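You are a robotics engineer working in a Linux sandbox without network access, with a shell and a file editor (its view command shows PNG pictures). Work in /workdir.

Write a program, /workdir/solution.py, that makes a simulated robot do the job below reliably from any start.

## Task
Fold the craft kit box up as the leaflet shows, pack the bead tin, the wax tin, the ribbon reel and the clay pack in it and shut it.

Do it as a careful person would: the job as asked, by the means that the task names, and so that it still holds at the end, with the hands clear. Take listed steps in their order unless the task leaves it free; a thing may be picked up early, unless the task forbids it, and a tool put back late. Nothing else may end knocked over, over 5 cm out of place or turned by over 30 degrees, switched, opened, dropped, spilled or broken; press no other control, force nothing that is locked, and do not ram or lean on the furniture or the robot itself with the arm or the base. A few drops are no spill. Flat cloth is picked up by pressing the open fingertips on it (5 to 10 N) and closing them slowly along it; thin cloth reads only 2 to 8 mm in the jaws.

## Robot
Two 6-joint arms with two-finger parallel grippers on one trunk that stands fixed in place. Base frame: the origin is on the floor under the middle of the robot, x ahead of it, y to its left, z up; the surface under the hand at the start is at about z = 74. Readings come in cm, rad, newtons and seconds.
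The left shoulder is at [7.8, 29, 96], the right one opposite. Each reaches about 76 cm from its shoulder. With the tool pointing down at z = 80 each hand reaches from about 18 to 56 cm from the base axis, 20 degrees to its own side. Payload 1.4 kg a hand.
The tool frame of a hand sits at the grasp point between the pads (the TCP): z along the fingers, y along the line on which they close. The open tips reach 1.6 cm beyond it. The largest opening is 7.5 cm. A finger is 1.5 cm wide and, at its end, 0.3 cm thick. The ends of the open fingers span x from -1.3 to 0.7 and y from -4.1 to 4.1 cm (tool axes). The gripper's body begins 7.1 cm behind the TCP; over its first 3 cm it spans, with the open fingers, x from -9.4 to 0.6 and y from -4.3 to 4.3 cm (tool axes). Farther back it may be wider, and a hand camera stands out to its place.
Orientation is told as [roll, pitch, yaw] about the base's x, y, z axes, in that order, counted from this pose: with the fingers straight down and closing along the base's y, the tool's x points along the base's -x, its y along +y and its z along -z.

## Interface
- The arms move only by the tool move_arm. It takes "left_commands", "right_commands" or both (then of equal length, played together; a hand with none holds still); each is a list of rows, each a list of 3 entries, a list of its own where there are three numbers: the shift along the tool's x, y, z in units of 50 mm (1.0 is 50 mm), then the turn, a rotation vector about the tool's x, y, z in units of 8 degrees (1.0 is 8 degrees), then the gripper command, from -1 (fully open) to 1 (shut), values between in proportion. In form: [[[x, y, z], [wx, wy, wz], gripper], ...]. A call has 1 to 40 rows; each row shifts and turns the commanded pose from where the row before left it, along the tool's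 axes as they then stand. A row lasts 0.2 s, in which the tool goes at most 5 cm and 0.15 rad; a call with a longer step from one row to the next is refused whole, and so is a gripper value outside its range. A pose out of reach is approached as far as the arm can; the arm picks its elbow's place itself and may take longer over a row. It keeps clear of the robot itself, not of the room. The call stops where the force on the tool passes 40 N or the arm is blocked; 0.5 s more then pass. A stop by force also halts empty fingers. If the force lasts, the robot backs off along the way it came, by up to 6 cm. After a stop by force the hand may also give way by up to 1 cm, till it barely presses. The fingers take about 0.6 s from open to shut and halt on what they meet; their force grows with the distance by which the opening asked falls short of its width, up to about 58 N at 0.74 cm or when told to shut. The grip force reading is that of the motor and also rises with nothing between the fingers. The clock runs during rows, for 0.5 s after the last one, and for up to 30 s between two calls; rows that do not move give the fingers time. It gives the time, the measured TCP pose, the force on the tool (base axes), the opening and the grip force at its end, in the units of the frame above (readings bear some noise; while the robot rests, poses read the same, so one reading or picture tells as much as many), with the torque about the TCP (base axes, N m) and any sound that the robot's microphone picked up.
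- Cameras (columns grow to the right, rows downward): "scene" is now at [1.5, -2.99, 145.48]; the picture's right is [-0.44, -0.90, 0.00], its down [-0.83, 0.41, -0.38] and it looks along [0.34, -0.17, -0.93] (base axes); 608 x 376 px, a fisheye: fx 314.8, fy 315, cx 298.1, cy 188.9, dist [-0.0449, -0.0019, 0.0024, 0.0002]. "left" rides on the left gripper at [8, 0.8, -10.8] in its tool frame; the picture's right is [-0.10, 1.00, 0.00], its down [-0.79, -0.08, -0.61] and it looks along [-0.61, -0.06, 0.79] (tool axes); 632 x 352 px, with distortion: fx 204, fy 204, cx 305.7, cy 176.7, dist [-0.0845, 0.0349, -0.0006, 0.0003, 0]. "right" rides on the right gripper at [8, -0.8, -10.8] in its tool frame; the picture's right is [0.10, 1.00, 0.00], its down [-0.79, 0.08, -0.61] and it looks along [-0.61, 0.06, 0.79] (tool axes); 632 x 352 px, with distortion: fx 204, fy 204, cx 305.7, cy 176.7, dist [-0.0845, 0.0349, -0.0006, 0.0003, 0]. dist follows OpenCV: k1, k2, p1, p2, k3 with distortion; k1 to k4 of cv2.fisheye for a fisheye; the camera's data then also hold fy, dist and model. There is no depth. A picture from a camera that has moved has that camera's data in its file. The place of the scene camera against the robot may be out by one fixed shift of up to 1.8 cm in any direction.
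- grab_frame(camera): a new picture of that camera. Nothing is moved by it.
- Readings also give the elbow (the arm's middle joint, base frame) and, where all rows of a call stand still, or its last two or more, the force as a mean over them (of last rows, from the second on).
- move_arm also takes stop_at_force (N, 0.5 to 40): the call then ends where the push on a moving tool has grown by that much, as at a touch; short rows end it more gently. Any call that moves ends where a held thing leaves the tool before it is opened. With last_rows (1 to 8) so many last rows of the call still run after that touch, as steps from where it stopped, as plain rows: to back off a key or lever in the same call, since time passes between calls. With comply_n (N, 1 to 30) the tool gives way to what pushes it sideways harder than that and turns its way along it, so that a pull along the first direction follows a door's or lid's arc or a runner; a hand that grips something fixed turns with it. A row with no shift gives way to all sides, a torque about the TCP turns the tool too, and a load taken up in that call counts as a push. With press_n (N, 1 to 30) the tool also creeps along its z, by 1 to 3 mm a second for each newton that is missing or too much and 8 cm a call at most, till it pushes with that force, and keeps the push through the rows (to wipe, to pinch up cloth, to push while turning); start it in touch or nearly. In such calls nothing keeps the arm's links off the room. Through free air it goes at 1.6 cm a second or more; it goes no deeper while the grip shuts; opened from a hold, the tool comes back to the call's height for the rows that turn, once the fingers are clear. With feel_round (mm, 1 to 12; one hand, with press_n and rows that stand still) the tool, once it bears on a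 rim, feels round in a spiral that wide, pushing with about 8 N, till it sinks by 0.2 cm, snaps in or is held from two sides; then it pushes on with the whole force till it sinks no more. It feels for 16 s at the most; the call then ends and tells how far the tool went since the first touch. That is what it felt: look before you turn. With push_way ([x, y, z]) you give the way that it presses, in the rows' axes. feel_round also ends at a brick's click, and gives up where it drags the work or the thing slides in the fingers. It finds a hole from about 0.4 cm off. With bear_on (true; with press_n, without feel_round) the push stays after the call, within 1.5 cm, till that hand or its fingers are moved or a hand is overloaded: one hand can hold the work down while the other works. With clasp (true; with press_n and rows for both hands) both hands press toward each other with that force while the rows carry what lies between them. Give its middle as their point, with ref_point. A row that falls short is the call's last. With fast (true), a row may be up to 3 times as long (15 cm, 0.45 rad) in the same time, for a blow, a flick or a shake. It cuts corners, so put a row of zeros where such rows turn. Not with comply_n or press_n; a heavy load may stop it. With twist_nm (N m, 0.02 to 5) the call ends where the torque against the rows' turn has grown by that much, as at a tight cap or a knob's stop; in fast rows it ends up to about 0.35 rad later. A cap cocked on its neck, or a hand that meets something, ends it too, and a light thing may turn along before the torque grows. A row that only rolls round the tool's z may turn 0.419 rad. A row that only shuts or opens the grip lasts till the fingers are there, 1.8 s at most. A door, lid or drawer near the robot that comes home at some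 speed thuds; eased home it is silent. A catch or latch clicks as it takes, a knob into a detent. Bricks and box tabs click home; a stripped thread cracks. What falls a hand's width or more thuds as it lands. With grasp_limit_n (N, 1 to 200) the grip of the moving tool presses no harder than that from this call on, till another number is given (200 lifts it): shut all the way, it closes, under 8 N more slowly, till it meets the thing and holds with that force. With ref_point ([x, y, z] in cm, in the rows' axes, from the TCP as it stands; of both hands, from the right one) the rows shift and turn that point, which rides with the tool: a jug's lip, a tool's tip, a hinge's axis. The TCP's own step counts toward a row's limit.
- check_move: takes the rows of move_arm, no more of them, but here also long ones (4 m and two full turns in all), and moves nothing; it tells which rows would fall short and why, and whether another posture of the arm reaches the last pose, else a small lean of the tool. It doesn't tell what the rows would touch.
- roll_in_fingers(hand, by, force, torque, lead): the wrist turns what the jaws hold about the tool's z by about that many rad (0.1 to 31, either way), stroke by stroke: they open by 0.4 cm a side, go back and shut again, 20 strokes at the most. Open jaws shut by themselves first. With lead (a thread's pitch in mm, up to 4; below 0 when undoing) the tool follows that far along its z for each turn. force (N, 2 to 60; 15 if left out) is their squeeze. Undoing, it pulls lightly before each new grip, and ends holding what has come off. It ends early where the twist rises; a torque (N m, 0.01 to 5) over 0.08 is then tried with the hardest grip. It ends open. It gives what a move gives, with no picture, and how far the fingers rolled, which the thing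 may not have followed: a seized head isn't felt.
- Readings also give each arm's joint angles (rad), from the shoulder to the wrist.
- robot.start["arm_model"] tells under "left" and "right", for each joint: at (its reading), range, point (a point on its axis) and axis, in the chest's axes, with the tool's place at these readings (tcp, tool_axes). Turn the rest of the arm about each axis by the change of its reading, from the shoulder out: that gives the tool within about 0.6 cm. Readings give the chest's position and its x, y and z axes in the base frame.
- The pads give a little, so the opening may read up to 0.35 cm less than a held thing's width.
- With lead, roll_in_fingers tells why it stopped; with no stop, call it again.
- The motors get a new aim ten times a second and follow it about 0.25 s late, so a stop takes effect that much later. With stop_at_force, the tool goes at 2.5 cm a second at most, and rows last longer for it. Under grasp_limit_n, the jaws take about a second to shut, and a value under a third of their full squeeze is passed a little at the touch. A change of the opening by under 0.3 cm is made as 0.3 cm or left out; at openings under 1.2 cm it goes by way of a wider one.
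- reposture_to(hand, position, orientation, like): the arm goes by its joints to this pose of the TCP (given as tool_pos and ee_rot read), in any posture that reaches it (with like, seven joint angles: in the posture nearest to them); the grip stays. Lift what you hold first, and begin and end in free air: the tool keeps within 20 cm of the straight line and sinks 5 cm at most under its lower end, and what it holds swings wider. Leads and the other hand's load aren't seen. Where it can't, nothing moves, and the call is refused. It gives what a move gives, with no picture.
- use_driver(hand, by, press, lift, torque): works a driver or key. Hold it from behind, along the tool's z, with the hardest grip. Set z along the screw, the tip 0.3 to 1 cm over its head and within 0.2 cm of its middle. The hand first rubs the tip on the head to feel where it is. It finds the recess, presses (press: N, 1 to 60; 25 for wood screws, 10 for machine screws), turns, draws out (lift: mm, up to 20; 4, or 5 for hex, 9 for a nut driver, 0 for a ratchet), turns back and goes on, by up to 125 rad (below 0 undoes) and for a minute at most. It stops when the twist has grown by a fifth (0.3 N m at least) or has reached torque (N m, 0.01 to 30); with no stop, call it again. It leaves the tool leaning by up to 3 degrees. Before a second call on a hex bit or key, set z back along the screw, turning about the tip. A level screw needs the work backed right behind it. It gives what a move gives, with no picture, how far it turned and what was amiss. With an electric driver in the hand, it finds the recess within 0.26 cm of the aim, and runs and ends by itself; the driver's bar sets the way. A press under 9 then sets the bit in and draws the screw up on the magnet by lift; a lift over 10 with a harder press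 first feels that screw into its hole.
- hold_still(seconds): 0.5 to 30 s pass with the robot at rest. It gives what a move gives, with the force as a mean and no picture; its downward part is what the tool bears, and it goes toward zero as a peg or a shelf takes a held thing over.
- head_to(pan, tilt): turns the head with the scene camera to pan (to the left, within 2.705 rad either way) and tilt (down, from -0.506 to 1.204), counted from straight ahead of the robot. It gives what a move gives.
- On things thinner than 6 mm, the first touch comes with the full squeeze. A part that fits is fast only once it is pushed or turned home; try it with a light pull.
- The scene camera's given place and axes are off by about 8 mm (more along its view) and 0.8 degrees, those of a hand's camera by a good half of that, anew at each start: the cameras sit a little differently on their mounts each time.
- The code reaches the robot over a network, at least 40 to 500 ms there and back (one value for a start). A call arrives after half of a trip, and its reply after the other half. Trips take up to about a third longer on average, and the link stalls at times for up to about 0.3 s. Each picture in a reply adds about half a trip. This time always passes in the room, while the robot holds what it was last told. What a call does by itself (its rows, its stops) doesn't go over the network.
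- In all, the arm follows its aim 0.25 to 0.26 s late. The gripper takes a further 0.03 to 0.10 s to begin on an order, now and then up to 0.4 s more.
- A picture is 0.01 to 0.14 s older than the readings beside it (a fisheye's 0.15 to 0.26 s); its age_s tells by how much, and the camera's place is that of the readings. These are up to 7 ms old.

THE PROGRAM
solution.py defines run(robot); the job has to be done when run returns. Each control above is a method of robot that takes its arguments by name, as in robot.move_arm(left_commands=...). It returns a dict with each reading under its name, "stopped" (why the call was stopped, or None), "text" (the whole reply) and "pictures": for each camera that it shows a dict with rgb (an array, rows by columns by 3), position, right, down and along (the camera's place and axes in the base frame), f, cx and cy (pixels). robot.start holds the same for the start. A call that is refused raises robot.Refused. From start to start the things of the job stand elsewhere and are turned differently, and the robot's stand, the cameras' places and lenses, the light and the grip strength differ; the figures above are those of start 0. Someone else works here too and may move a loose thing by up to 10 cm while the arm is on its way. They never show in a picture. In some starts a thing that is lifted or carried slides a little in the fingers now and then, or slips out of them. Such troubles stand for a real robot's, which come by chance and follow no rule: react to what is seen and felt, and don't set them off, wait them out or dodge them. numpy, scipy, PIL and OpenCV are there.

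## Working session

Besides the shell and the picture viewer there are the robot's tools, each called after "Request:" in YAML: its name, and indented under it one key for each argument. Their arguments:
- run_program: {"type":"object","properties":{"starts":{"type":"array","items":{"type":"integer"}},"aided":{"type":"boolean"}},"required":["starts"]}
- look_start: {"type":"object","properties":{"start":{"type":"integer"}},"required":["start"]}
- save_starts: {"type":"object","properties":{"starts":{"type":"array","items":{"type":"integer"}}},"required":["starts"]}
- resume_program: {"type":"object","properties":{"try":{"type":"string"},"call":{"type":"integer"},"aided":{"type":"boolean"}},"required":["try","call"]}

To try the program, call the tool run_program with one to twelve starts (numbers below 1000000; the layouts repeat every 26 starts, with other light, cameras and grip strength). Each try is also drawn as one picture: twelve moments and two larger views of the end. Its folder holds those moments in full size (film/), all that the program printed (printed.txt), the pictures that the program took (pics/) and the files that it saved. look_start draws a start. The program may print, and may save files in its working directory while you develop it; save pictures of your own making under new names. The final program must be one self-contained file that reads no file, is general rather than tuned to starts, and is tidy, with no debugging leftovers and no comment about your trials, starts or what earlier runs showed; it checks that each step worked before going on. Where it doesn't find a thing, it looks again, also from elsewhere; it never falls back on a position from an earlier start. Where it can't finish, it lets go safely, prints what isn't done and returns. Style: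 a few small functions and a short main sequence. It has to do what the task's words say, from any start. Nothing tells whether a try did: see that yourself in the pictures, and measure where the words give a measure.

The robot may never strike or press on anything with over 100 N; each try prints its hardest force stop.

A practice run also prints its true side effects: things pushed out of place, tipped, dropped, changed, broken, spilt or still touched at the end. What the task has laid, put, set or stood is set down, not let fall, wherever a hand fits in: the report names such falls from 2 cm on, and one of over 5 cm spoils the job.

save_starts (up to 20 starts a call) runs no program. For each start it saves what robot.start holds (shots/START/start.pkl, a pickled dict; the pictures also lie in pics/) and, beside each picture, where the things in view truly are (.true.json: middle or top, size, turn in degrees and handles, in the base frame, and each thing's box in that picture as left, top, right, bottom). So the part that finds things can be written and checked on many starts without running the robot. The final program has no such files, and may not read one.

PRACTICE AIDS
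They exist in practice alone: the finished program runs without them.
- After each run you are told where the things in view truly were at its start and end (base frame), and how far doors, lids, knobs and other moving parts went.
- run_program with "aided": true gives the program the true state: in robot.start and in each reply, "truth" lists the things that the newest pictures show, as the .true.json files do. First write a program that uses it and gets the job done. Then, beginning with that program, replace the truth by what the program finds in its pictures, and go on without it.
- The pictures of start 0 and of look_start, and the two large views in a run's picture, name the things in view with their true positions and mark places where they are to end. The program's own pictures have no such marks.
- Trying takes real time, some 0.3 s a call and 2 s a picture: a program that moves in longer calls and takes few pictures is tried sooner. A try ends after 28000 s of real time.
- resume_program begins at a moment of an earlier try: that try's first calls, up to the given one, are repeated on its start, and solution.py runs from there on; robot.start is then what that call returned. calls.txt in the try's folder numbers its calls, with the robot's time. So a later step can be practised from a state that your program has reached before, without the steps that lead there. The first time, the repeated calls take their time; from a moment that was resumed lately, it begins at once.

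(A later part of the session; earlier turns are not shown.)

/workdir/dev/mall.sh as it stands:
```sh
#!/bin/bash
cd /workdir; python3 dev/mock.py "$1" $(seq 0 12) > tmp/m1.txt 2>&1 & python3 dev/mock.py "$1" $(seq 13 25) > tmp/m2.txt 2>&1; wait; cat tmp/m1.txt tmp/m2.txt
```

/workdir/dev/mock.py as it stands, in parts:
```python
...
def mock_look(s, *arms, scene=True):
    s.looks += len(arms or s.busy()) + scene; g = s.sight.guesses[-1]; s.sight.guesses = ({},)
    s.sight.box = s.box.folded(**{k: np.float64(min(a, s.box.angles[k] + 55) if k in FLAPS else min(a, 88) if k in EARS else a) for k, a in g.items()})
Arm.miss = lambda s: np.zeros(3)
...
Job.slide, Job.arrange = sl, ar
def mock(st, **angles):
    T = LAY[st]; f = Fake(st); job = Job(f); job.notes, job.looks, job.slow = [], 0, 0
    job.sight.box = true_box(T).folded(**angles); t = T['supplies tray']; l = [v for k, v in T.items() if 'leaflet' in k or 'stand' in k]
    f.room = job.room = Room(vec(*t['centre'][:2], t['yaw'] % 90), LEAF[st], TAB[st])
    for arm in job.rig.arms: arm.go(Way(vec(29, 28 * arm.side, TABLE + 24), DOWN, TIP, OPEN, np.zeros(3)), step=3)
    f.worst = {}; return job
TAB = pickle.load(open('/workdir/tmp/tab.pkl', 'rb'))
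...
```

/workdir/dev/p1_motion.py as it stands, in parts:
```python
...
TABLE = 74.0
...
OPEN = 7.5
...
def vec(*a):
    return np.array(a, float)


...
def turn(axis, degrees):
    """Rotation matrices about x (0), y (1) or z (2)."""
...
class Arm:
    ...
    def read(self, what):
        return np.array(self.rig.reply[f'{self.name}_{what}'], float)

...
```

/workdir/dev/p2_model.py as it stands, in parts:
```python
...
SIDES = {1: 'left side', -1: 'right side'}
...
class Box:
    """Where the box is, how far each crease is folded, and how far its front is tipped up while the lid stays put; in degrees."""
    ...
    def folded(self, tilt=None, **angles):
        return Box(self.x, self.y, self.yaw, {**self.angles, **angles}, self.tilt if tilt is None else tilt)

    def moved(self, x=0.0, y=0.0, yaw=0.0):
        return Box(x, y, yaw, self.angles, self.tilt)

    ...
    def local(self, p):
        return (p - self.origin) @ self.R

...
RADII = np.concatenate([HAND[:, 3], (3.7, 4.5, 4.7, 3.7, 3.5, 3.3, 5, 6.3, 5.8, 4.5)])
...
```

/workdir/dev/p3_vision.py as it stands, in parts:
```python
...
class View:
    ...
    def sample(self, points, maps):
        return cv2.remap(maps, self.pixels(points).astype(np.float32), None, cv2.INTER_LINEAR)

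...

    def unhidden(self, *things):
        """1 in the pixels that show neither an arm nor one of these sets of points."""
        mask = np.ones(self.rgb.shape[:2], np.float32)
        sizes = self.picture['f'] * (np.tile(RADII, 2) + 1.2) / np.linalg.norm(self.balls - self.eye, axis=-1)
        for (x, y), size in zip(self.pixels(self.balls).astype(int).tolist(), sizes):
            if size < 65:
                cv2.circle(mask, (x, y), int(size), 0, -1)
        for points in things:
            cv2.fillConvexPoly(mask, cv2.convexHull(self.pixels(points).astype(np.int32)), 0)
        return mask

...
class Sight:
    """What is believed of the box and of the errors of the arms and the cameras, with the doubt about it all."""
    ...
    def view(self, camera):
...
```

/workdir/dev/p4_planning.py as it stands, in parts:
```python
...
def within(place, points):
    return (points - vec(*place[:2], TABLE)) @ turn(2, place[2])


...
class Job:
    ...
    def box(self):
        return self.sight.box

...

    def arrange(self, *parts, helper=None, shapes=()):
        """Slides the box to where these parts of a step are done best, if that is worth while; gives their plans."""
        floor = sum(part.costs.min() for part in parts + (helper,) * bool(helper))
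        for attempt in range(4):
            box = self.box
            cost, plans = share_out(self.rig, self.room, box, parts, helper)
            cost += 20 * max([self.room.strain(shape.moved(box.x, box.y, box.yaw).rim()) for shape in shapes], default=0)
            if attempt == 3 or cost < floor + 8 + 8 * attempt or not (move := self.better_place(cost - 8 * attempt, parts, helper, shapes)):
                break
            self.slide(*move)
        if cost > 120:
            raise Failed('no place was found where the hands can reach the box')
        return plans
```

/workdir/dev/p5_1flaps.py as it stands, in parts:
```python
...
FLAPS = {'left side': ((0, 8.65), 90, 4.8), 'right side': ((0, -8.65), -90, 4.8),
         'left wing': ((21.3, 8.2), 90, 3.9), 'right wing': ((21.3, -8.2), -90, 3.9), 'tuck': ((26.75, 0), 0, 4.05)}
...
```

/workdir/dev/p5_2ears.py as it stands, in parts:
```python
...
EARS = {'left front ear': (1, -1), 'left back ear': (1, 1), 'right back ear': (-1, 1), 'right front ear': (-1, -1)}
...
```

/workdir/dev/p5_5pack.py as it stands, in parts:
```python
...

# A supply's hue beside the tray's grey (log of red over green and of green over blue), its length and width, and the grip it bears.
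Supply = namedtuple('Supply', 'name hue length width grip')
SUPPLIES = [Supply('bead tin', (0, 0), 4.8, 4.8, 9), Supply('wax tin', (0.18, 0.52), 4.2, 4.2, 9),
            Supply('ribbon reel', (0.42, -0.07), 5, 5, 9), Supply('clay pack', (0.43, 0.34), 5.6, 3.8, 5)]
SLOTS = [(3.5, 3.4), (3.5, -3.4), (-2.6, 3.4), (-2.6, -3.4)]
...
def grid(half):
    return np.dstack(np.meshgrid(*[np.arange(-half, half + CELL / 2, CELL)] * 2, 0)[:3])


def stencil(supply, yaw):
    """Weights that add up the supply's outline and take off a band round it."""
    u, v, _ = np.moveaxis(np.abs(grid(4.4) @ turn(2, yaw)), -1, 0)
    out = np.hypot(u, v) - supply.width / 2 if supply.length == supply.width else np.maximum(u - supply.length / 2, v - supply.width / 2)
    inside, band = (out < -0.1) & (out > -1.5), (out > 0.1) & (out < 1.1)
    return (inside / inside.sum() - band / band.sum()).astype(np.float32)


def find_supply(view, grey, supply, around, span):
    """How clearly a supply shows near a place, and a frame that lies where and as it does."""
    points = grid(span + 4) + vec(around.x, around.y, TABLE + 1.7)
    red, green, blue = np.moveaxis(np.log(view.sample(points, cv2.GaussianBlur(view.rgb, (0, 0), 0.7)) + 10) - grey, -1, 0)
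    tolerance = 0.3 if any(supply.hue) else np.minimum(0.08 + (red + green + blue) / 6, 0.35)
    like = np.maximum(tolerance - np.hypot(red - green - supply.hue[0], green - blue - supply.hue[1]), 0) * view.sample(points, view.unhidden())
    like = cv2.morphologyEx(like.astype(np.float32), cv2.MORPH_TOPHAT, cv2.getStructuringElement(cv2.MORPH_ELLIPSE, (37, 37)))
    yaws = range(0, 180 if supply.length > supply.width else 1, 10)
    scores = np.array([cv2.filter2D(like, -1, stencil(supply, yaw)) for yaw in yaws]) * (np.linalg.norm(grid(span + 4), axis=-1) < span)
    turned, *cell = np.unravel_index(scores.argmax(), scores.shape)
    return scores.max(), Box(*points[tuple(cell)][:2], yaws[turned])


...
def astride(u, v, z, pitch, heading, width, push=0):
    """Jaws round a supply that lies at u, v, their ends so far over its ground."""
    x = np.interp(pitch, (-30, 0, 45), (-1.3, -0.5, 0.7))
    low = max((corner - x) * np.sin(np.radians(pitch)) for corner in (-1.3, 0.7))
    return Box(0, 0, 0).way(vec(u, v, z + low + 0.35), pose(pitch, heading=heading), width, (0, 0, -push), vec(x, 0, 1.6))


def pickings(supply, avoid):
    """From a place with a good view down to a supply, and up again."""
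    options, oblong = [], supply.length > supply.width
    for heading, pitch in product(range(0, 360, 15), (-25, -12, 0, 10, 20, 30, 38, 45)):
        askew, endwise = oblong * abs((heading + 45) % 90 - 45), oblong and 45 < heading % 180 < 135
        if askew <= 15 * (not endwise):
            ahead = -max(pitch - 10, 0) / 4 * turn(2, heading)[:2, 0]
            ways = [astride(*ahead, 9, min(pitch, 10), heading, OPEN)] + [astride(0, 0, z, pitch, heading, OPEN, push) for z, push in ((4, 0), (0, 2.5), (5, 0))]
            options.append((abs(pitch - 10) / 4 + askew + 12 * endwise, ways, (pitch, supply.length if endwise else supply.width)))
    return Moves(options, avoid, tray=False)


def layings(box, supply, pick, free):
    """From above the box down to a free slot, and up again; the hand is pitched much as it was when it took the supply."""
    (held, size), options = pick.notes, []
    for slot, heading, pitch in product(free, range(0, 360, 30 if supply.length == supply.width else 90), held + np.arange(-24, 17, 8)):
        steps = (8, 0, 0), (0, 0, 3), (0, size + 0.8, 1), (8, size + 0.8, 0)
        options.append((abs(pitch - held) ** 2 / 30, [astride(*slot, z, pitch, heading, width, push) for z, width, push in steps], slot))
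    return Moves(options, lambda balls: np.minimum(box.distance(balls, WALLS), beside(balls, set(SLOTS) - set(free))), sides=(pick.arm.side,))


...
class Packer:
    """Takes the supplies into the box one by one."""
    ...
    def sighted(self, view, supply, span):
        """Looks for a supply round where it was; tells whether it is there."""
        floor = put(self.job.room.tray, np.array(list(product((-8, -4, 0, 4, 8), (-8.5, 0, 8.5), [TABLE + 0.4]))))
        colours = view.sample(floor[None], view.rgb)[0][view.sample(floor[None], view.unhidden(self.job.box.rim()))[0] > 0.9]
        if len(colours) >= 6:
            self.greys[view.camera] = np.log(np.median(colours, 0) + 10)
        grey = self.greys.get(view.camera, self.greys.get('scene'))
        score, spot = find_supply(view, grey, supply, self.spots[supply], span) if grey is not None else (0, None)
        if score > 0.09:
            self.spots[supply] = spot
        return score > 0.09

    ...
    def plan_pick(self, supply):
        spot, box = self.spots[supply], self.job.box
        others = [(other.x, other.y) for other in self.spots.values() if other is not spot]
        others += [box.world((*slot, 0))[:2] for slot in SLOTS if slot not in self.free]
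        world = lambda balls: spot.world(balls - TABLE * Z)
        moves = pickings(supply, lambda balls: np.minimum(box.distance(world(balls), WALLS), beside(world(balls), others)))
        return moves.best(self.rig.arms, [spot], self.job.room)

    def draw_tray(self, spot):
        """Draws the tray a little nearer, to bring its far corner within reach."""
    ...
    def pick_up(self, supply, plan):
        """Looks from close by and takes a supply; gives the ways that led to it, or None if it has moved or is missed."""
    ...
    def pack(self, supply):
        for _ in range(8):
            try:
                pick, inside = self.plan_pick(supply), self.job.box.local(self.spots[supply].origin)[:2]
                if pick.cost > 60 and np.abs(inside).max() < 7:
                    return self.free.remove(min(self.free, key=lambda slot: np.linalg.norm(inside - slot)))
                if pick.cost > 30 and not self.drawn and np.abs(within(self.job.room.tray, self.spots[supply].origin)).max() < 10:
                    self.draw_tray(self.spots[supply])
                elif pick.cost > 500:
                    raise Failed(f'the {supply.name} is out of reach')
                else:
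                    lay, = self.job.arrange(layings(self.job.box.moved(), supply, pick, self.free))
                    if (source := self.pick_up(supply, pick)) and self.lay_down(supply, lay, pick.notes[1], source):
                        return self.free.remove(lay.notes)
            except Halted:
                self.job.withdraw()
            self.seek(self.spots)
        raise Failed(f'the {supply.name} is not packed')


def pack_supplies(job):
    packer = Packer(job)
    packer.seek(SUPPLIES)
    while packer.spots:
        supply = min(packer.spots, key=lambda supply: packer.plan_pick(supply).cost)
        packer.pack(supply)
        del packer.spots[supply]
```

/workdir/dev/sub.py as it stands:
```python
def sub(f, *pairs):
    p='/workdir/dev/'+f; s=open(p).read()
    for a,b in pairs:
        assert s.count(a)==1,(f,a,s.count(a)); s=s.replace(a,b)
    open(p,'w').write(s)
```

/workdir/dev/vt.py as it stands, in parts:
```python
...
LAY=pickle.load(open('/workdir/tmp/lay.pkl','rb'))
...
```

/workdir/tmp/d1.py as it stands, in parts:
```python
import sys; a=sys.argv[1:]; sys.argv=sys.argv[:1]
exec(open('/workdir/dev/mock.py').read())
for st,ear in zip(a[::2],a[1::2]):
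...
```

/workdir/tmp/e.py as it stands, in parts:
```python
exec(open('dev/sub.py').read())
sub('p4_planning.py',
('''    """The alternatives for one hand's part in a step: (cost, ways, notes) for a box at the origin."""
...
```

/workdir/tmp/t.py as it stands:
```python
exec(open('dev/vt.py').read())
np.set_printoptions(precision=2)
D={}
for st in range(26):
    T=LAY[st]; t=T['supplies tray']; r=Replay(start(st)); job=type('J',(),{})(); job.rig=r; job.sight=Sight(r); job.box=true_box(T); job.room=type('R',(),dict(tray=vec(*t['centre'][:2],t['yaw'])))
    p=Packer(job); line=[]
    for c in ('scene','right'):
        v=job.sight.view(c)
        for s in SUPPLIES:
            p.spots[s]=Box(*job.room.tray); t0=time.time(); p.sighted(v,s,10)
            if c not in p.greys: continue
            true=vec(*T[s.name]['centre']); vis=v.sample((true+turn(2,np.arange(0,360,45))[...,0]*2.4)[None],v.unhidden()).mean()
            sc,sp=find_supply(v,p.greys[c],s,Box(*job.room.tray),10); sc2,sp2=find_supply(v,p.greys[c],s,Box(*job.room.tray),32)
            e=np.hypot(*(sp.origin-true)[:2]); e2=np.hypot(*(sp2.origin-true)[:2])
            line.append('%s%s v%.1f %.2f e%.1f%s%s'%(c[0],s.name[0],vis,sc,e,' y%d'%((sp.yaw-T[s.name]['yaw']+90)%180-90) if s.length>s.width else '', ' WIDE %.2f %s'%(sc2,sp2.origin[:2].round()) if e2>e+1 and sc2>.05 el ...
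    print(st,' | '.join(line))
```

View /workdir/tmp/a.png

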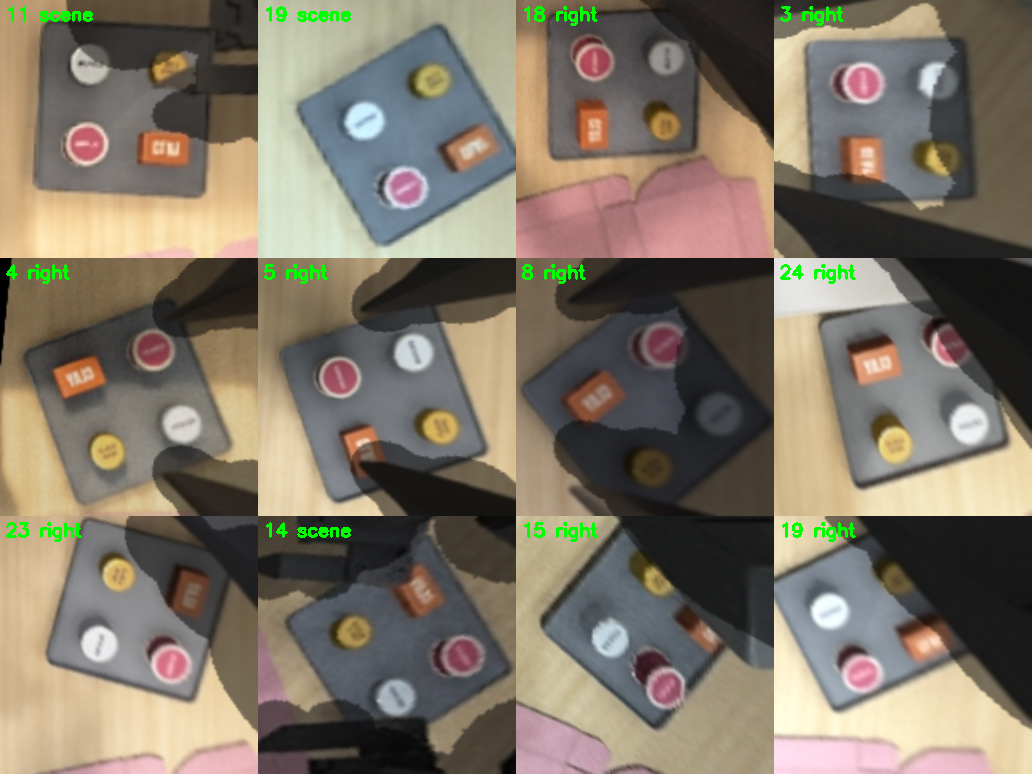

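```bash
cd /workdir; cat > tmp/e1.py <<'EOF'
exec(open('/workdir/dev/sub.py').read())
sub('p3_vision.py', ("def unhidden(self, *things):", "def unhidden(self, *things, margin=1.2):"), ("(np.tile(RADII, 2) + 1.2)", "(np.tile(RADII, 2) + margin)"))
sub('p5_5pack.py', ("(out < -0.1) & (out > -1.5), (out > 0.1) & (out < 1.1)", "out < -0.2, (out > 0) & (out < 1.2)"),
("""    tolerance = 0.3 if any(supply.hue) else np.minimum(0.08 + (red + green + blue) / 6, 0.35)
    like = np.maximum(tolerance - np.hypot(red - green - supply.hue[0], green - blue - supply.hue[1]), 0) * view.sample(points, view.unhidden())
    like = cv2.morphologyEx(like.astype(np.float32), cv2.MORPH_TOPHAT, cv2.getStructuringElement(cv2.MORPH_ELLIPSE, (37, 37)))
""", """    tolerance = 0.33 if any(supply.hue) else np.minimum(0.03 + (red + green + blue) / 5, 0.3)
    like = np.clip(tolerance - np.hypot(red - green - supply.hue[0], green - blue - supply.hue[1]), 0, 0.22).astype(np.float32)
    for operation, size in ((cv2.MORPH_CLOSE, 9), (cv2.MORPH_TOPHAT, 37)):
        like = cv2.morphologyEx(like, operation, cv2.getStructuringElement(cv2.MORPH_ELLIPSE, (size, size)))
    like *= view.sample(points, view.unhidden(margin=-0.5))
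"""),
("product((-8, -4, 0, 4, 8), (-8.5, 0, 8.5), [TABLE + 0.4])", "product(range(-8, 9, 2), range(-8, 9, 2), [TABLE + 0.4])"),
("len(colours) >= 6", "len(colours) >= 30"))
EOF
python3 tmp/e1.py; sed -i 's/v.unhidden()/v.unhidden(margin=0)/' tmp/t.py; python3 tmp/t.py
```

```text
Traceback (most recent call last):
  File "/workdir/tmp/t.py", line 10, in <module>
    p.spots[s]=Box(*job.room.tray); t0=time.time(); p.sighted(v,s,10)
                                                    ~~~~~~~~~^^^^^^^^
  File "/workdir/dev/p5_5pack.py", line 95, in sighted
    score, spot = find_supply(view, grey, supply, self.spots[supply], span) if grey is not None else (0, None)
                  ~~~~~~~~~~~^^^^^^^^^^^^^^^^^^^^^^^^^^^^^^^^^^^^^^^^^^^^^^
  File "/workdir/dev/p5_5pack.py", line 33, in find_supply
    like *= view.sample(points, view.unhidden(margin=-0.5))
                                ~~~~~~~~~~~~~^^^^^^^^^^^^^
  File "/workdir/dev/p3_vision.py", line 60, in unhidden
    cv2.circle(mask, (x, y), int(size), 0, -1)
    ~~~~~~~~~~^^^^^^^^^^^^^^^^^^^^^^^^^^^^^^^^
cv2.error: OpenCV(4.12.0) /io/opencv/modules/imgproc/src/drawing.cpp:1912: error: (-215:Assertion failed) radius >= 0 && thickness <= MAX_THICKNESS && 0 <= shift && shift <= XY_SHIFT in function 'circle'
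```

```bash
cd /workdir; sed -i 's/margin=-0.5/margin=-0.3/' dev/p5_5pack.py; python3 tmp/t.py
```

```text
0 sb v0.8 0.13 e2.2 | sw v1.0 0.20 e2.8 | sr v0.4 0.12 e3.4 | sc v0.9 0.18 e2.8 y-1 | rb v1.0 0.19 e1.0 | rw v1.0 0.19 e0.4 | rr v1.0 0.18 e0.7 | rc v1.0 0.18 e0.4 y-1
1 sb v1.0 0.21 e0.5 | sw v1.0 0.20 e0.7 | sr v1.0 0.18 e0.6 | sc v1.0 0.17 e0.6 y4 | rb v1.0 0.18 e2.8 | rw v1.0 0.15 e3.8 | rr v1.0 0.17 e2.6 | rc v1.0 0.02 e1.7 y-16
2 sb v1.0 0.18 e1.8 | sw v1.0 0.19 e1.5 | sr v1.0 0.18 e2.0 | sc v1.0 0.17 e1.4 y5
3 sb v1.0 0.18 e1.9 | sw v1.0 0.18 e1.4 | sr v0.8 0.17 e1.5 | sc v1.0 0.17 e1.2 y8 | rb v1.0 0.20 e1.5 | rw v1.0 0.16 e1.2 | rr v1.0 0.17 e1.0 | rc v1.0 0.16 e0.9 y-2
4 sb v0.8 0.17 e0.9 | sw v1.0 0.14 e0.3 | sr v0.5 0.11 e0.8 | sc v1.0 0.14 e0.5 y-1 | rb v1.0 0.08 e1.8 WIDE 0.12 [48.  2.] | rw v1.0 0.09 e1.7 | rr v1.0 0.10 e1.5 | rc v1.0 0.15 e1.6 y-1
5 sb v0.8 0.17 e2.8 | sw v1.0 0.19 e2.1 | sr v1.0 0.19 e2.2 | sc v1.0 0.18 e1.9 y2 | rb v1.0 0.19 e2.2 | rw v1.0 0.17 e2.4 | rr v1.0 0.19 e1.5 | rc v1.0 0.17 e1.4 y2
6 sb v1.0 0.16 e1.3 | sw v0.9 0.04 e1.8 WIDE 0.06 [ 67. -12.] | sr v1.0 0.18 e1.5 | sc v1.0 0.16 e1.1 y-7 | rb v1.0 0.18 e1.7 | rw v1.0 0.17 e1.5 | rr v1.0 0.10 e2.3 | rc v1.0 0.16 e0.8 y-7
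7 sb v1.0 0.16 e3.0 | sw v1.0 0.19 e2.3 | sr v1.0 0.18 e3.0 | sc v1.0 0.17 e2.4 y-1 | rb v0.8 0.04 e1.0 | rw v1.0 0.20 e1.2 | rr v1.0 0.18 e1.5 | rc v1.0 0.19 e0.9 y-1
8 sb v1.0 0.19 e0.9 | sw v1.0 0.19 e1.5 | sr v0.3 0.03 e0.3 WIDE 0.09 [56. -2.] | sc v1.0 0.18 e1.4 y-2 | rb v1.0 0.14 e3.4 | rw v1.0 0.14 e3.1 | rr v1.0 0.18 e2.1 | rc v1.0 0.14 e3.4 y88
9 sb v1.0 0.19 e1.5 | sw v1.0 0.20 e1.5 | sr v1.0 0.19 e1.6 | sc v1.0 0.18 e1.6 y-2 | rb v1.0 0.17 e3.6 | rw v1.0 0.19 e3.9 | rr v1.0 0.17 e3.2 | rc v1.0 0.18 e2.9 y8
10 sb v1.0 0.11 e2.1 | sw v1.0 0.21 e2.1 | sr v1.0 0.18 e2.1 | sc v1.0 0.19 e2.1 y-2 | rb v1.0 0.15 e2.0 | rw v1.0 0.19 e1.0 | rr v1.0 0.15 e1.5 | rc v1.0 0.16 e0.4 y-2
11 sb v1.0 0.21 e2.9 | sw v0.8 0.17 e3.3 | sr v1.0 0.19 e2.5 | sc v1.0 0.17 e2.7 y-3 | rb v1.0 0.22 e1.1 | rw v1.0 0.21 e1.7 | rr v1.0 0.17 e0.9 | rc v1.0 0.21 e1.7 y-3
12 sb v1.0 0.19 e1.5 | sw v1.0 0.19 e1.7 | sr v1.0 0.19 e1.5 | sc v1.0 0.20 e1.6 y-2 | rb v1.0 0.17 e1.5 | rw v1.0 0.21 e1.5 | rr v1.0 0.19 e1.5 | rc v1.0 0.19 e1.5 y-2
13 sb v1.0 0.17 e1.5 | sw v1.0 0.19 e1.6 | sr v1.0 0.19 e1.7 | sc v1.0 0.18 e1.7 y-1 | rb v1.0 0.19 e2.7 | rw v0.8 0.08 e4.4 | rr v1.0 0.17 e3.7 | rc v0.4 0.11 e5.4 y-71
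14 sb v1.0 0.21 e2.7 | sw v1.0 0.19 e2.2 | sr v1.0 0.17 e2.6 | sc v1.0 0.16 e2.6 y-78 | rb v0.8 0.10 e2.9 | rw v1.0 0.17 e1.2 | rr v1.0 0.15 e2.4 | rc v1.0 0.15 e2.5 y-88
15 sb v1.0 0.17 e1.3 | sw v1.0 0.18 e0.8 | sr v1.0 0.18 e1.5 | sc v1.0 0.17 e0.9 y-6 | rb v1.0 0.16 e2.7 | rw v1.0 0.15 e1.7 | rr v1.0 0.16 e3.7 | rc v1.0 0.12 e2.1 y74
16 sb v1.0 0.19 e1.3 | sw v1.0 0.20 e1.0 | sr v1.0 0.18 e1.3 | sc v1.0 0.20 e1.1 y0 | rb v0.5 0.06 e8.3 WIDE 0.13 [ 39. -31.] | rw v1.0 0.19 e3.1 | rr v0.8 0.03 e8.2 | rc v1.0 0.16 e2.5 y0
17 sb v0.8 0.19 e0.9 | sw v1.0 0.19 e0.2 | sr v1.0 0.18 e0.2 | sc v1.0 0.19 e0.3 y-3 | rb v1.0 0.20 e0.8 | rw v1.0 0.18 e0.5 | rr v1.0 0.19 e0.4 | rc v1.0 0.18 e0.2 y-3
18 sb v1.0 0.11 e2.2 | sw v1.0 0.20 e1.8 | sr v1.0 0.17 e2.0 | sc v1.0 0.10 e1.7 y1 | rb v1.0 0.04 e11.0 WIDE 0.08 [ 56. -35.] | rw v1.0 0.19 e6.3 | rr v1.0 0.11 e3.3 WIDE 0.18 [ 34. -23.] | rc v1.0 0.19 e5.6 y1
19 sb v1.0 0.19 e4.1 | sw v1.0 0.18 e3.7 | sr v1.0 0.19 e4.2 | sc v1.0 0.16 e3.1 y1 | rb v1.0 0.20 e3.3 | rw v1.0 0.18 e3.5 | rr v1.0 0.16 e5.0 | rc v1.0 0.17 e4.8 y11
20 sb v1.0 0.18 e1.6 | sw v0.5 0.08 e0.4 | sr v1.0 0.18 e1.5 | sc v1.0 0.17 e1.5 y7 | rb v1.0 0.18 e1.0 | rw v1.0 0.15 e1.6 | rr v1.0 0.16 e2.3 | rc v1.0 0.14 e0.9 y77
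21 sb v1.0 0.19 e2.6 | sw v1.0 0.19 e2.4 | sr v1.0 0.18 e3.0 | sc v0.6 0.07 e2.4 y-23 | rb v1.0 0.18 e1.3 | rw v1.0 0.17 e0.7 | rr v1.0 0.16 e0.8 | rc v1.0 0.17 e1.0 y-3
22 sb v1.0 0.20 e1.0 | sw v0.8 0.16 e1.4 | sr v1.0 0.18 e1.0 | sc v1.0 0.18 e0.8 y0 | rb v1.0 0.21 e1.0 | rw v1.0 0.20 e2.0 | rr v1.0 0.19 e0.7 | rc v1.0 0.19 e2.2 y0
23 sb v1.0 0.20 e0.5 | sw v1.0 0.20 e0.3 | sr v1.0 0.19 e0.7 | sc v1.0 0.17 e0.3 y4 | rb v1.0 0.19 e4.1 | rw v1.0 0.19 e3.6 | rr v1.0 0.16 e4.5 | rc v1.0 0.18 e3.6 y-6
24 sb v1.0 0.19 e1.5 | sw v1.0 0.20 e1.4 | sr v1.0 0.18 e1.6 | sc v1.0 0.19 e1.5 y-3 | rb v1.0 0.16 e3.1 | rw v1.0 0.16 e2.4 | rr v1.0 0.16 e1.6 | rc v1.0 0.12 e1.5 y-13
25 sb v0.8 0.13 e1.4 | sw v1.0 0.21 e1.4 | sr v0.0 0.00 e10.5 WIDE 0.05 [56. 11.] | sc v1.0 0.19 e1.4 y-5 | rb v1.0 0.20 e1.0 | rw v1.0 0.19 e0.9 | rr v1.0 0.19 e0.5 | rc v1.0 0.18 e0.7 y-5
```

```bash
cd /workdir; cat > tmp/e1.py <<'EOF'
exec(open('/workdir/dev/sub.py').read())
sub('p5_5pack.py', ('''def stencil(supply, yaw):
    """Weights that add up the supply's outline and take off a band round it."""
    u, v, _ = np.moveaxis(np.abs(grid(4.4) @ turn(2, yaw)), -1, 0)
    out = np.hypot(u, v) - supply.width / 2 if supply.length == supply.width else np.maximum(u - supply.length / 2, v - supply.width / 2)
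    inside, band = out < -0.2, (out > 0) & (out < 1.2)
''', '''def stencil(supply, yaw, slant):
    """Weights that add up the supply's top and flank, as seen at this slant, and take off a band round them."""
    u, v, _ = np.moveaxis(np.abs([(grid(6) + depth * slant) @ turn(2, yaw) for depth in np.linspace(0, supply.flank, 3)]), -1, 0)
    out = np.hypot(u, v) - supply.width / 2 if supply.length == supply.width else np.maximum(u - supply.length / 2, v - supply.width / 2)
    inside, band = out.min(0) < -0.1, np.abs(out.min(0) - 0.5) < 0.5
'''),
("vec(around.x, around.y, TABLE + 1.7)", "vec(around.x, around.y, TABLE + 2.2)"),
("""    scores = np.array([cv2.filter2D(like, -1, stencil(supply, yaw)) for yaw in yaws])""",
"""    slant = np.clip((around.origin - view.eye) / (view.eye[2] - TABLE - 1.3), -1.3, 1.3) * (1, 1, 0)
    scores = np.array([cv2.filter2D(like, -1, stencil(supply, yaw, slant)) for yaw in yaws])"""),
("""# A supply's hue beside the tray's grey (log of red over green and of green over blue), its length and width, and the grip it bears.
Supply = namedtuple('Supply', 'name hue length width grip')
SUPPLIES = [Supply('bead tin', (0, 0), 4.8, 4.8, 9), Supply('wax tin', (0.18, 0.52), 4.2, 4.2, 9),
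            Supply('ribbon reel', (0.42, -0.07), 5, 5, 9), Supply('clay pack', (0.43, 0.34), 5.6, 3.8, 5)]""",
"""# A supply's hue beside the tray's grey (log of red over green and of green over blue), how far down its flank has that hue,
# its length and width, and the grip that it bears.
Supply = namedtuple('Supply', 'name hue flank length width grip')
SUPPLIES = [Supply('bead tin', (0, 0), 0, 4.8, 4.8, 9), Supply('wax tin', (0.18, 0.52), 1.6, 4.2, 4.2, 9),
            Supply('ribbon reel', (0.42, -0.07), 0.6, 5, 5, 9), Supply('clay pack', (0.43, 0.34), 1.6, 5.6, 3.8, 5)]"""))
EOF
python3 tmp/e1.py; python3 tmp/t.py | sed 's/|/\n/g' | grep -E "^ ?[sr]c " | awk '{printf "%s %s %s %s; ", $2,$3,$4,$5}'; echo
cat > tmp/mk.py <<'EOF'
EOF
cat >> dev/mock.py <<'EOF'
EOF
python3 - <<'EOF'
s=open('/workdir/dev/mock.py').read()
s=s.replace("def mock(st, **angles):", '''def mock_sighted(s, view, supply, span):
    t = LAY[s.job.st][supply.name]; d = s.job.room.tray - s.job.tray0; s.spots[supply] = Box(t['centre'][0] + d[0], t['centre'][1] + d[1], t['yaw'] % 180 * (supply.length > supply.width)); return True
Packer.sighted = mock_sighted
Sight.view = lambda s, c: None
find_tray = lambda *a: None
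_pu, _ld = Packer.pick_up, Packer.lay_down
def pu(s, supply, plan): s.rig.robot.thick = plan.notes[1]; s.rig.robot.tag = 'pick'; s.job.notes.append('%s:%s%.0f/%d' % (supply.name[0], plan.arm.name[0], plan.cost, plan.notes[0])); return _pu(s, supply, plan)
def ld(s, *a): s.rig.robot.tag = 'lay'; r = _ld(s, *a); s.rig.robot.thick = .3; return r
Packer.pick_up, Packer.lay_down = pu, ld
DONE = dict(front=90, top=80, inner=100, **{k: 88 for k in [*EARS, *SIDES.values()]})
OPENBOX = {**DONE, 'back': 32, 'left wing': 92, 'right wing': 92, 'tuck': 48}
def mock(st, **angles):''').replace("f.worst = {}; return job", "f.worst = {}; job.st, job.tray0 = st, job.room.tray.copy(); return job")
s=s.replace("min(a, s.box.angles[k] + 55) if k in FLAPS else", "min(a, s.box.angles[k] + 55) if k in FLAPS and 'lid' not in g else")
open('/workdir/dev/mock.py','w').write(s)
EOF
time dev/mall.sh "job.sight.box=job.box.folded(**OPENBOX); pack_supplies(job)"
```

```text
v0.9 0.17 e2.4 y-1; v1.0 0.19 e0.6 y-1; v1.0 0.18 e0.7 y4; v1.0 0.01 e1.5 y-26; v1.0 0.20 e1.7 y-5; v1.0 0.20 e1.3 y-2; v1.0 0.18 e0.7 y-2; v1.0 0.15 e0.6 y-1; v1.0 0.16 e1.8 y-1; v1.0 0.19 e2.1 y2; v1.0 0.17 e1.5 y2; v1.0 0.20 e1.3 y3; v1.0 0.19 e1.6 y3; v1.0 0.20 e2.5 y-1; v1.0 0.19 e0.9 y-1; v1.0 0.20 e1.0 y-2; v1.0 0.19 e2.4 y-2; v1.0 0.20 e1.6 y-2; v1.0 0.16 e2.2 y8; v1.0 0.19 e2.1 y-2; v1.0 0.16 e0.9 y-2; v1.0 0.19 e2.7 y-3; v1.0 0.20 e1.7 y-3; v1.0 0.20 e1.7 y-2; v1.0 0.20 e1.3 y-2; v1.0 0.20 e1.7 y-1; v0.4 0.07 e5.7 y79; v1.0 0.18 e2.5 y2; v1.0 0.18 e1.3 y2; v1.0 0.19 e1.2 y-6; v1.0 0.09 e1.5 y-86; v1.0 0.20 e1.3 y0; v1.0 0.13 e1.9 y-10; v1.0 0.20 e0.2 y-3; v1.0 0.19 e0.6 y7; v1.0 0.11 e2.0 y1; v1.0 0.14 e5.1 y-9; v1.0 0.15 e3.2 y1; v1.0 0.16 e3.9 y1; v1.0 0.20 e1.5 y-3; v1.0 0.18 e1.6 y-3; v0.6 0.05 e3.9 y-53; v1.0 0.20 e0.8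 y-3; v1.0 0.21 e0.8 y0; v1.0 0.19 e2.2 y-10; v1.0 0.19 e0.5 y4; v1.0 0.16 e3.4 y-6; v1.0 0.19 e1.5 y-3; v1.0 0.12 e2.2 y7; v1.0 0.17 e1.4 y-5; v1.0 0.18 e0.9 y-5; 
0 (37,16,-8) r9 w:r0/10 >l0(37,12,-18) r2 c:r0/10 r2 r:r2/20 >l0(34,9,-28) r2 b:r7/38 | c46 t124 p10 cpu2/0 slack(0.0, 'lay')
1 (33,11,43) l0 r:l6/30 r1 b:r8/38 >l0(37,18,33) l1 c:l25/45 FAILED the wax tin is out of reach | c35 t96 p6 cpu1/0
2 (34,14,-19) r2 b:r0/10 r6 w:r0/10 >l0(37,3,-19) r0 r:r0/10 r0 c:r0/10 | c40 t111 p7 cpu1/0 slack(0.0, 'lay')
3 (29,14,48) r7 r:r4/20 >l0(31,6,78) r9 c:r18/-25 r3 b:r10/45 FAILED the wax tin is out of reach | c35 t104 p6 cpu1/0
4 (38,19,0) >l0(37,15,0) r3 b:r0/10 l0 w:l0/10 r12 r:r0/10 >l0(31,18,50) >l0(37,12,70) r23 c:r6/-12 | c51 t128 p13 cpu2/0
5 (39,15,9) r4 b:r0/10 >l0(34,9,9) r2 r:r0/10 >l0(37,6,29) r2 c:r0/10 r2 w:r1/10 | c46 t113 p10 cpu2/0
6 (33,18,53) l1 b:l8/38 r11 w:r10/45 l6 r:l13/45 FAILED the clay pack is out of reach | c31 t89 p3 cpu1/0
7 (35,19,-8) >l0(34,15,-8) r3 b:r0/10 r9 w:r0/10 >l0(37,6,-18) r0 c:r0/10 r2 r:r1/10 | c45 t119 p10 cpu2/0 slack(0.0, 'lay')
8 (45,17,-37) >l0(43,9,-17) r0 r:r0/10 r9 c:r0/10 r6 w:r2/20 >l0(46,6,3) r1 b:r7/38 | c45 t113 p10 cpu2/0
9 (35,16,2) >l0(37,15,2) r3 b:r0/10 l0 w:l0/10 >l0(31,12,2) r0 r:r0/10 >l0(37,12,82) r0 c:r0/10 | c51 t138 p13 cpu2/0
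10 (40,20,-33) >l0(40,12,-13) r0 b:r0/10 r7 w:r0/10 >l0(37,6,-3) r0 r:r0/10 r5 c:r0/10 | c45 t117 p10 cpu2/0
11 (35,20,-13) >l0(40,12,-13) r0 b:r0/10 r7 w:r0/10 l0 r:l0/10 >l0(31,9,-3) r10 c:r0/10 | c45 t113 p10 cpu2/0 slack(0.0, 'lay')
12 (42,11,9) r2 b:r0/10 r9 w:r0/10 >l0(37,6,9) r2 r:r0/10 r5 c:r0/10 | c40 t102 p7 cpu1/0
13 (33,12,-1) r0 b:r0/10 r2 w:r0/10 >l0(37,6,9) r2 r:r0/10 r5 c:r0/10 | c40 t107 p7 cpu1/0
14 (34,7,69) r0 w:r7/38 l0 b:l29/30 r1 c:r34/45 FAILED the ribbon reel is out of reach | c31 t88 p3 cpu1/0
15 (39,17,29) r1 b:r7/38 r2 w:r14/45 l6 r:l48/45 FAILED the clay pack is out of reach | c30 t83 p3 cpu1/0
16 (36,17,-33) >l0(31,15,-23) r2 b:r0/10 r9 w:r0/10 >l0(37,6,-3) r0 r:r0/10 r5 c:r0/10 | c45 t122 p10 cpu2/0
17 (40,11,8) r0 b:r0/10 r9 w:r0/10 >l0(37,6,8) r0 r:r0/10 r2 c:r0/10 | c40 t103 p7 cpu2/0
18 (31,15,-14) r4 b:r0/10 r9 w:r0/10 >l0(31,12,-64) r3 r:r0/10 >l0(31,9,-34) r9 c:r59/-25 | c48 t140 p10 cpu2/0 slack(0.0, 'lay') room(-5.9, 'lay', 14, array([ 17., -30.,  86.]))
19 (48,21,-2) >l0(40,12,8) r0 b:r0/10 r2 w:r2/20 r10 r:r5/30 >l0(46,12,18) r2 c:r13/45 | c47 t120 p10 cpu2/0
20 (39,16,59) r3 b:r13/45 l4 r:l22/38 FAILED the wax tin is out of reach | c22 t63 p2 cpu1/0
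21 (42,20,38) r9 w:r2/20 >l0(43,15,28) r2 c:r6/30 l0 b:l5/30 FAILED the ribbon reel is out of reach | c36 t98 p6 cpu2/0
22 (33,11,5) r0 b:r0/10 r2 w:r0/10 r9 r:r0/10 >l0(37,3,5) r2 c:r0/10 | c40 t112 p7 cpu1/0
23 (31,20,-13) >l2(28,12,7) r0 b:r0/10 >l3(31,6,27) r0 w:r0/10 r2 r:r0/10 >l2(40,9,7) r2 c:r0/10 | c51 t138 p13 cpu2/0
24 (40,20,-15) >l0(37,12,-35) r0 b:r0/10 r0 w:r0/10 r9 r:r0/10 >l0(37,6,-5) r1 c:r0/10 | c45 t114 p10 cpu2/0 slack(0.0, 'lay')
25 (29,15,4) >r0(31,9,14) r0 b:r0/10 r9 w:r0/10 >l0(37,12,14) r0 r:r0/10 l0 c:l0/10 | c45 t117 p10 cpu2/0 apart(1.48, 'pick')
real	0m29.513s
user	0m55.574s
sys	0m1.297s
```

```bash
cd /workdir; cat > tmp/e1.py <<'EOF'
exec(open('/workdir/dev/sub.py').read())
sub('p4_planning.py', ("def arrange(self, *parts, helper=None, shapes=()):", "def arrange(self, *parts, helper=None, shapes=(), content=8):"),
 ("cost < floor + 8 + 8 * attempt", "cost < floor + content + 8 * attempt"))
sub('p5_5pack.py', ("""            ahead = -max(pitch - 10, 0) / 4 * turn(2, heading)[:2, 0]
            ways = [astride(*ahead, 9, min(pitch, 10), heading, OPEN)] + [astride(0, 0, z, pitch, heading, OPEN, push) for z, push in ((4, 0), (0, 2.5), (5, 0))]
""", """            ways = [astride(*-max(pitch - 20, 0) / 4 * turn(2, heading)[:2, 0], 8 + max(pitch, 0) / 10, min(pitch, 32), heading, OPEN)]
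            ways += [astride(0, 0, z, pitch, heading, OPEN, push) for z, push in ((4, 0), (0, 2.5), (5, 0))]
"""),
("""def layings(box, supply, pick, free):
    \"\"\"From above the box down to a free slot, and up again; the hand is pitched much as it was when it took the supply.\"\"\"
    (held, size), options = pick.notes, []
    for slot, heading, pitch in product(free, range(0, 360, 30 if supply.length == supply.width else 90), held + np.arange(-24, 17, 8)):
""", """def layings(box, supply, pick, free):
    \"\"\"From above the box down to a free slot, and up again; the hand is pitched much as it was when it took the supply.\"\"\"
    (held, size), options = pick.notes, []
    headings = [a for a in range(0, 360, 15) if supply.length == supply.width or abs((a + 45) % 90 - 45) <= 15]
    for slot, heading, pitch in product(free, headings, held + np.arange(-24, 17, 8)):
"""),
("""        options.append((abs(pitch - held) ** 2 / 30, [""", """        askew = (supply.length > supply.width) * (heading % 90 > 0)
        options.append((abs(pitch - held) ** 2 / 30 + 8 * askew, ["""),
("""                pick, inside = self.plan_pick(supply), self.job.box.local(self.spots[supply].origin)[:2]
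""", """                spot, pick = self.spots[supply], self.plan_pick(supply)
                inside, far = self.job.box.local(spot.origin)[:2], np.hypot(spot.x - 6, abs(spot.y) - 30) > 61
"""),
("""                if pick.cost > 30 and not self.drawn and np.abs(within(self.job.room.tray, self.spots[supply].origin)).max() < 10:
                    self.draw_tray(self.spots[supply])
""", """                if pick.cost > 35 and far and not self.drawn and np.abs(within(self.job.room.tray, spot.origin)).max() < 10:
                    self.draw_tray(spot)
"""),
("""                    lay, = self.job.arrange(layings(self.job.box.moved(), supply, pick, self.free))
                    if (source := self.pick_up(supply, pick))""", """                    shape = self.job.box.moved()
                    spread = shape.folded(front=0, back=0, **dict.fromkeys(SIDES.values(), 0))
                    lay, = self.job.arrange(layings(shape, supply, pick, self.free), shapes=[spread], content=4 * (7 - len(self.free)))
                    if (source := self.pick_up(supply, pick))"""),
("key=lambda supply: packer.plan_pick(supply).cost)", "key=lambda supply: packer.plan_pick(supply).cost - 4 * (supply.length - supply.width))"))
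EOF
python3 tmp/e1.py; python3 - <<'EOF'
s=open('/workdir/dev/mock.py').read()
s=s.replace("Packer.pick_up, Packer.lay_down = pu, ld","Packer.pick_up, Packer.lay_down = pu, ld\n_dt = Packer.draw_tray\ndef dt(s, spot): s.job.notes.append('DRAW'); s.rig.robot.tag = 'draw'; _dt(s, spot)\nPacker.draw_tray = dt")
open('/workdir/dev/mock.py','w').write(s)
EOF
time dev/mall.sh "job.sight.box=job.box.folded(**OPENBOX); pack_supplies(job); job.notes.append('SHUT'); shut_lid(job)"
```

```text
0 (37,16,-8) >l0(37,12,-18) r0 c:r0/10 r2 w:r0/10 r2 r:r2/20 r11 b:r5/30 SHUT >l7(34,0,62) r6+l17 | c57 t173 p16 cpu8/6 slack(0.0, 'lay') apart(1.33, 'work')
1 (33,11,43) r0 b:r5/30 l0 r:l5/30 r9 c:r13/45 r15 w:r29/45 SHUT >l0(34,9,73) r6+l15 | c54 t166 p13 cpu8/6
2 (34,14,-19) r2 c:r0/10 r9 b:r0/10 r18 w:r0/10 >l0(37,3,-19) r0 r:r0/10 SHUT >l0(34,-3,-59) l9+r18 | c57 t175 p16 cpu10/8 slack(0.0, 'lay') apart(1.2, 'work')
3 (29,14,48) >l0(31,12,48) r2 r:r2/20 r8 b:r7/38 r22 c:r16/-25 r15 w:r11/45 SHUT >l0(34,3,68) r6+l16 | c57 t178 p16 cpu15/12 apart(1.45, 'work')
4 (38,19,0) >l0(43,18,20) r63 c:r6/-12 >l0(37,18,-20) r13 b:r0/10 l0 w:l0/10 >l0(31,18,-20) FAILED no place was found where the hands can reach the box | c42 t106 p12 cpu4/0
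5 (39,15,9) r5 c:r0/10 >l0(34,9,9) r0 b:r0/10 r2 r:r0/10 r9 w:r1/10 SHUT >l0(31,15,79) r6+l16 | c58 t173 p16 cpu10/7
6 (33,18,53) l0 b:l5/30 >l0(34,18,23) r0 w:r5/30 l6 r:l7/38 DRAW >l0(31,9,43) r19 c:r22/45 SHUT >l0(34,9,73) r6+l15 | c67 t212 p19 cpu13/9
7 (35,19,-8) >l0(34,15,-8) r3 c:r0/10 r9 b:r0/10 >l0(37,6,2) r0 w:r0/10 r2 r:r1/10 SHUT >l0(31,9,72) r6+l15 | c63 t183 p19 cpu12/8
8 (45,17,-37) >l0(43,9,-17) r0 c:r0/10 r9 r:r0/10 r6 w:r2/20 r11 b:r5/30 SHUT >l0(37,0,-67) l6+r17 | c56 t161 p16 cpu12/9 slack(0.0, 'lay') apart(1.36, 'work')
9 (35,16,2) >l0(37,15,12) r4 c:r0/10 r9 b:r0/10 l0 w:l0/10 >l0(40,15,92) r6 r:r0/10 SHUT >l0(31,15,72) r6+l18 | c63 t194 p19 cpu13/9 apart(1.48, 'work')
10 (40,20,-33) >l0(37,12,-23) r0 c:r0/10 r1 b:r0/10 r9 w:r0/10 r11 r:r0/10 SHUT >l0(37,9,57) >l0(31,6,77) r6+l14 | c61 t187 p19 cpu18/15
11 (35,20,-13) >l0(37,15,17) r4 c:r0/10 r9 b:r0/10 >r13(34,12,97) r0 w:r0/10 l3 r:l0/10 SHUT >l0(34,12,77) r6+l15 | c61 t177 p19 cpu8/5
12 (42,11,9) >l2(43,9,9) r0 c:r0/10 r8 b:r0/10 r9 w:r0/10 >l0(34,9,-1) r2 r:r0/10 SHUT >l0(31,9,-61) l67+r19 | c62 t177 p19 cpu23/17 room(-3.71, 'work', 14, array([18., 24., 90.]))
13 (33,12,-1) r0 c:r0/10 r5 b:r0/10 >l0(34,9,-1) r2 w:r0/10 r2 r:r0/10 SHUT >l0(34,3,-61) l15+r17 | c57 t168 p16 cpu9/6 apart(1.33, 'work')
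14 (34,7,69) r0 w:r5/30 l2 b:l7/38 r1 c:r17/45 DRAW >l0(37,18,59) l6 r:l19/45 SHUT >l0(37,6,69) r6+l16 | c61 t190 p16 cpu10/7 apart(1.4, 'work')
15 (39,17,29) r0 b:r5/30 r2 w:r5/30 l4 r:l10/38 DRAW >l0(43,15,49) r15 c:r30/45 SHUT >l2(34,6,69) r6+l16 | c62 t189 p16 cpu12/9 apart(1.45, 'work')
16 (36,17,-33) >l0(37,12,-33) r0 c:r0/10 r0 b:r0/10 r9 w:r0/10 r14 r:r0/10 SHUT >l0(37,0,-63) l6+r20 | c56 t168 p16 cpu13/10 slack(0.0, 'pick') apart(1.3, 'work')
17 (40,11,8) r0 c:r0/10 r9 b:r0/10 >l0(37,6,8) r0 w:r0/10 r2 r:r0/10 SHUT >l0(34,12,78) r6+l15 | c58 t171 p16 cpu14/11
18 (31,15,-14) l0 c:l0/10 r2 b:r0/10 r9 w:r0/10 >l0(37,12,-14) r15 r:r0/10 SHUT >l0(37,12,-64) l27+r36 | c58 t172 p16 cpu14/11 apart(1.07, 'work')
19 (48,21,-2) >l0(37,15,18) r3 b:r0/10 r2 w:r2/20 >l0(37,12,18) r2 r:r2/20 r36 c:r19/38 SHUT >l0(37,3,68) r6+l23 | c63 t184 p19 cpu9/6 apart(1.38, 'work')
20 (39,16,59) r0 b:r5/30 l1 r:l15/45 r1 w:r33/45 DRAW FAILED the clay pack is out of reach | c32 t91 p3 cpu1/0
21 (42,20,38) r2 c:r5/30 >l0(37,15,38) r2 w:r2/20 l0 b:l5/30 r13 r:r10/45 SHUT >l0(37,9,58) r6+l22 | c60 t175 p16 cpu12/9 apart(1.13, 'work')
22 (33,11,5) r0 c:r0/10 r5 b:r0/10 r9 w:r0/10 r17 r:r0/10 SHUT >l0(37,3,-65) l7+r20 | c51 t160 p13 cpu9/6 apart(1.49, 'work')
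23 (31,20,-13) >l2(31,12,7) r0 c:r0/10 r5 b:r0/10 >l0(37,12,-13) r9 w:r0/10 r15 r:r0/10 SHUT >l0(31,9,-53) l62+r20 | c62 t184 p19 cpu16/13 apart(1.27, 'work') room(-3.33, 'work', 14, array([18., 24., 91.]))
24 (40,20,-15) >l0(37,12,-25) r0 c:r0/10 r0 b:r0/10 r9 w:r0/10 r11 r:r0/10 SHUT >l0(37,12,-65) l6+r28 | c56 t170 p16 cpu11/8 slack(0.0, 'lay') apart(1.26, 'work')
25 (29,15,4) l11 c:l0/10 r9 b:r0/10 >l0(31,12,24) r28 w:r0/10 r48 r:r0/10 SHUT >l0(31,15,74) r6+l17 | c59 t183 p16 cpu18/11 apart(0.77, 'pick')
real	2m41.853s
user	5m2.098s
sys	0m3.282s
```

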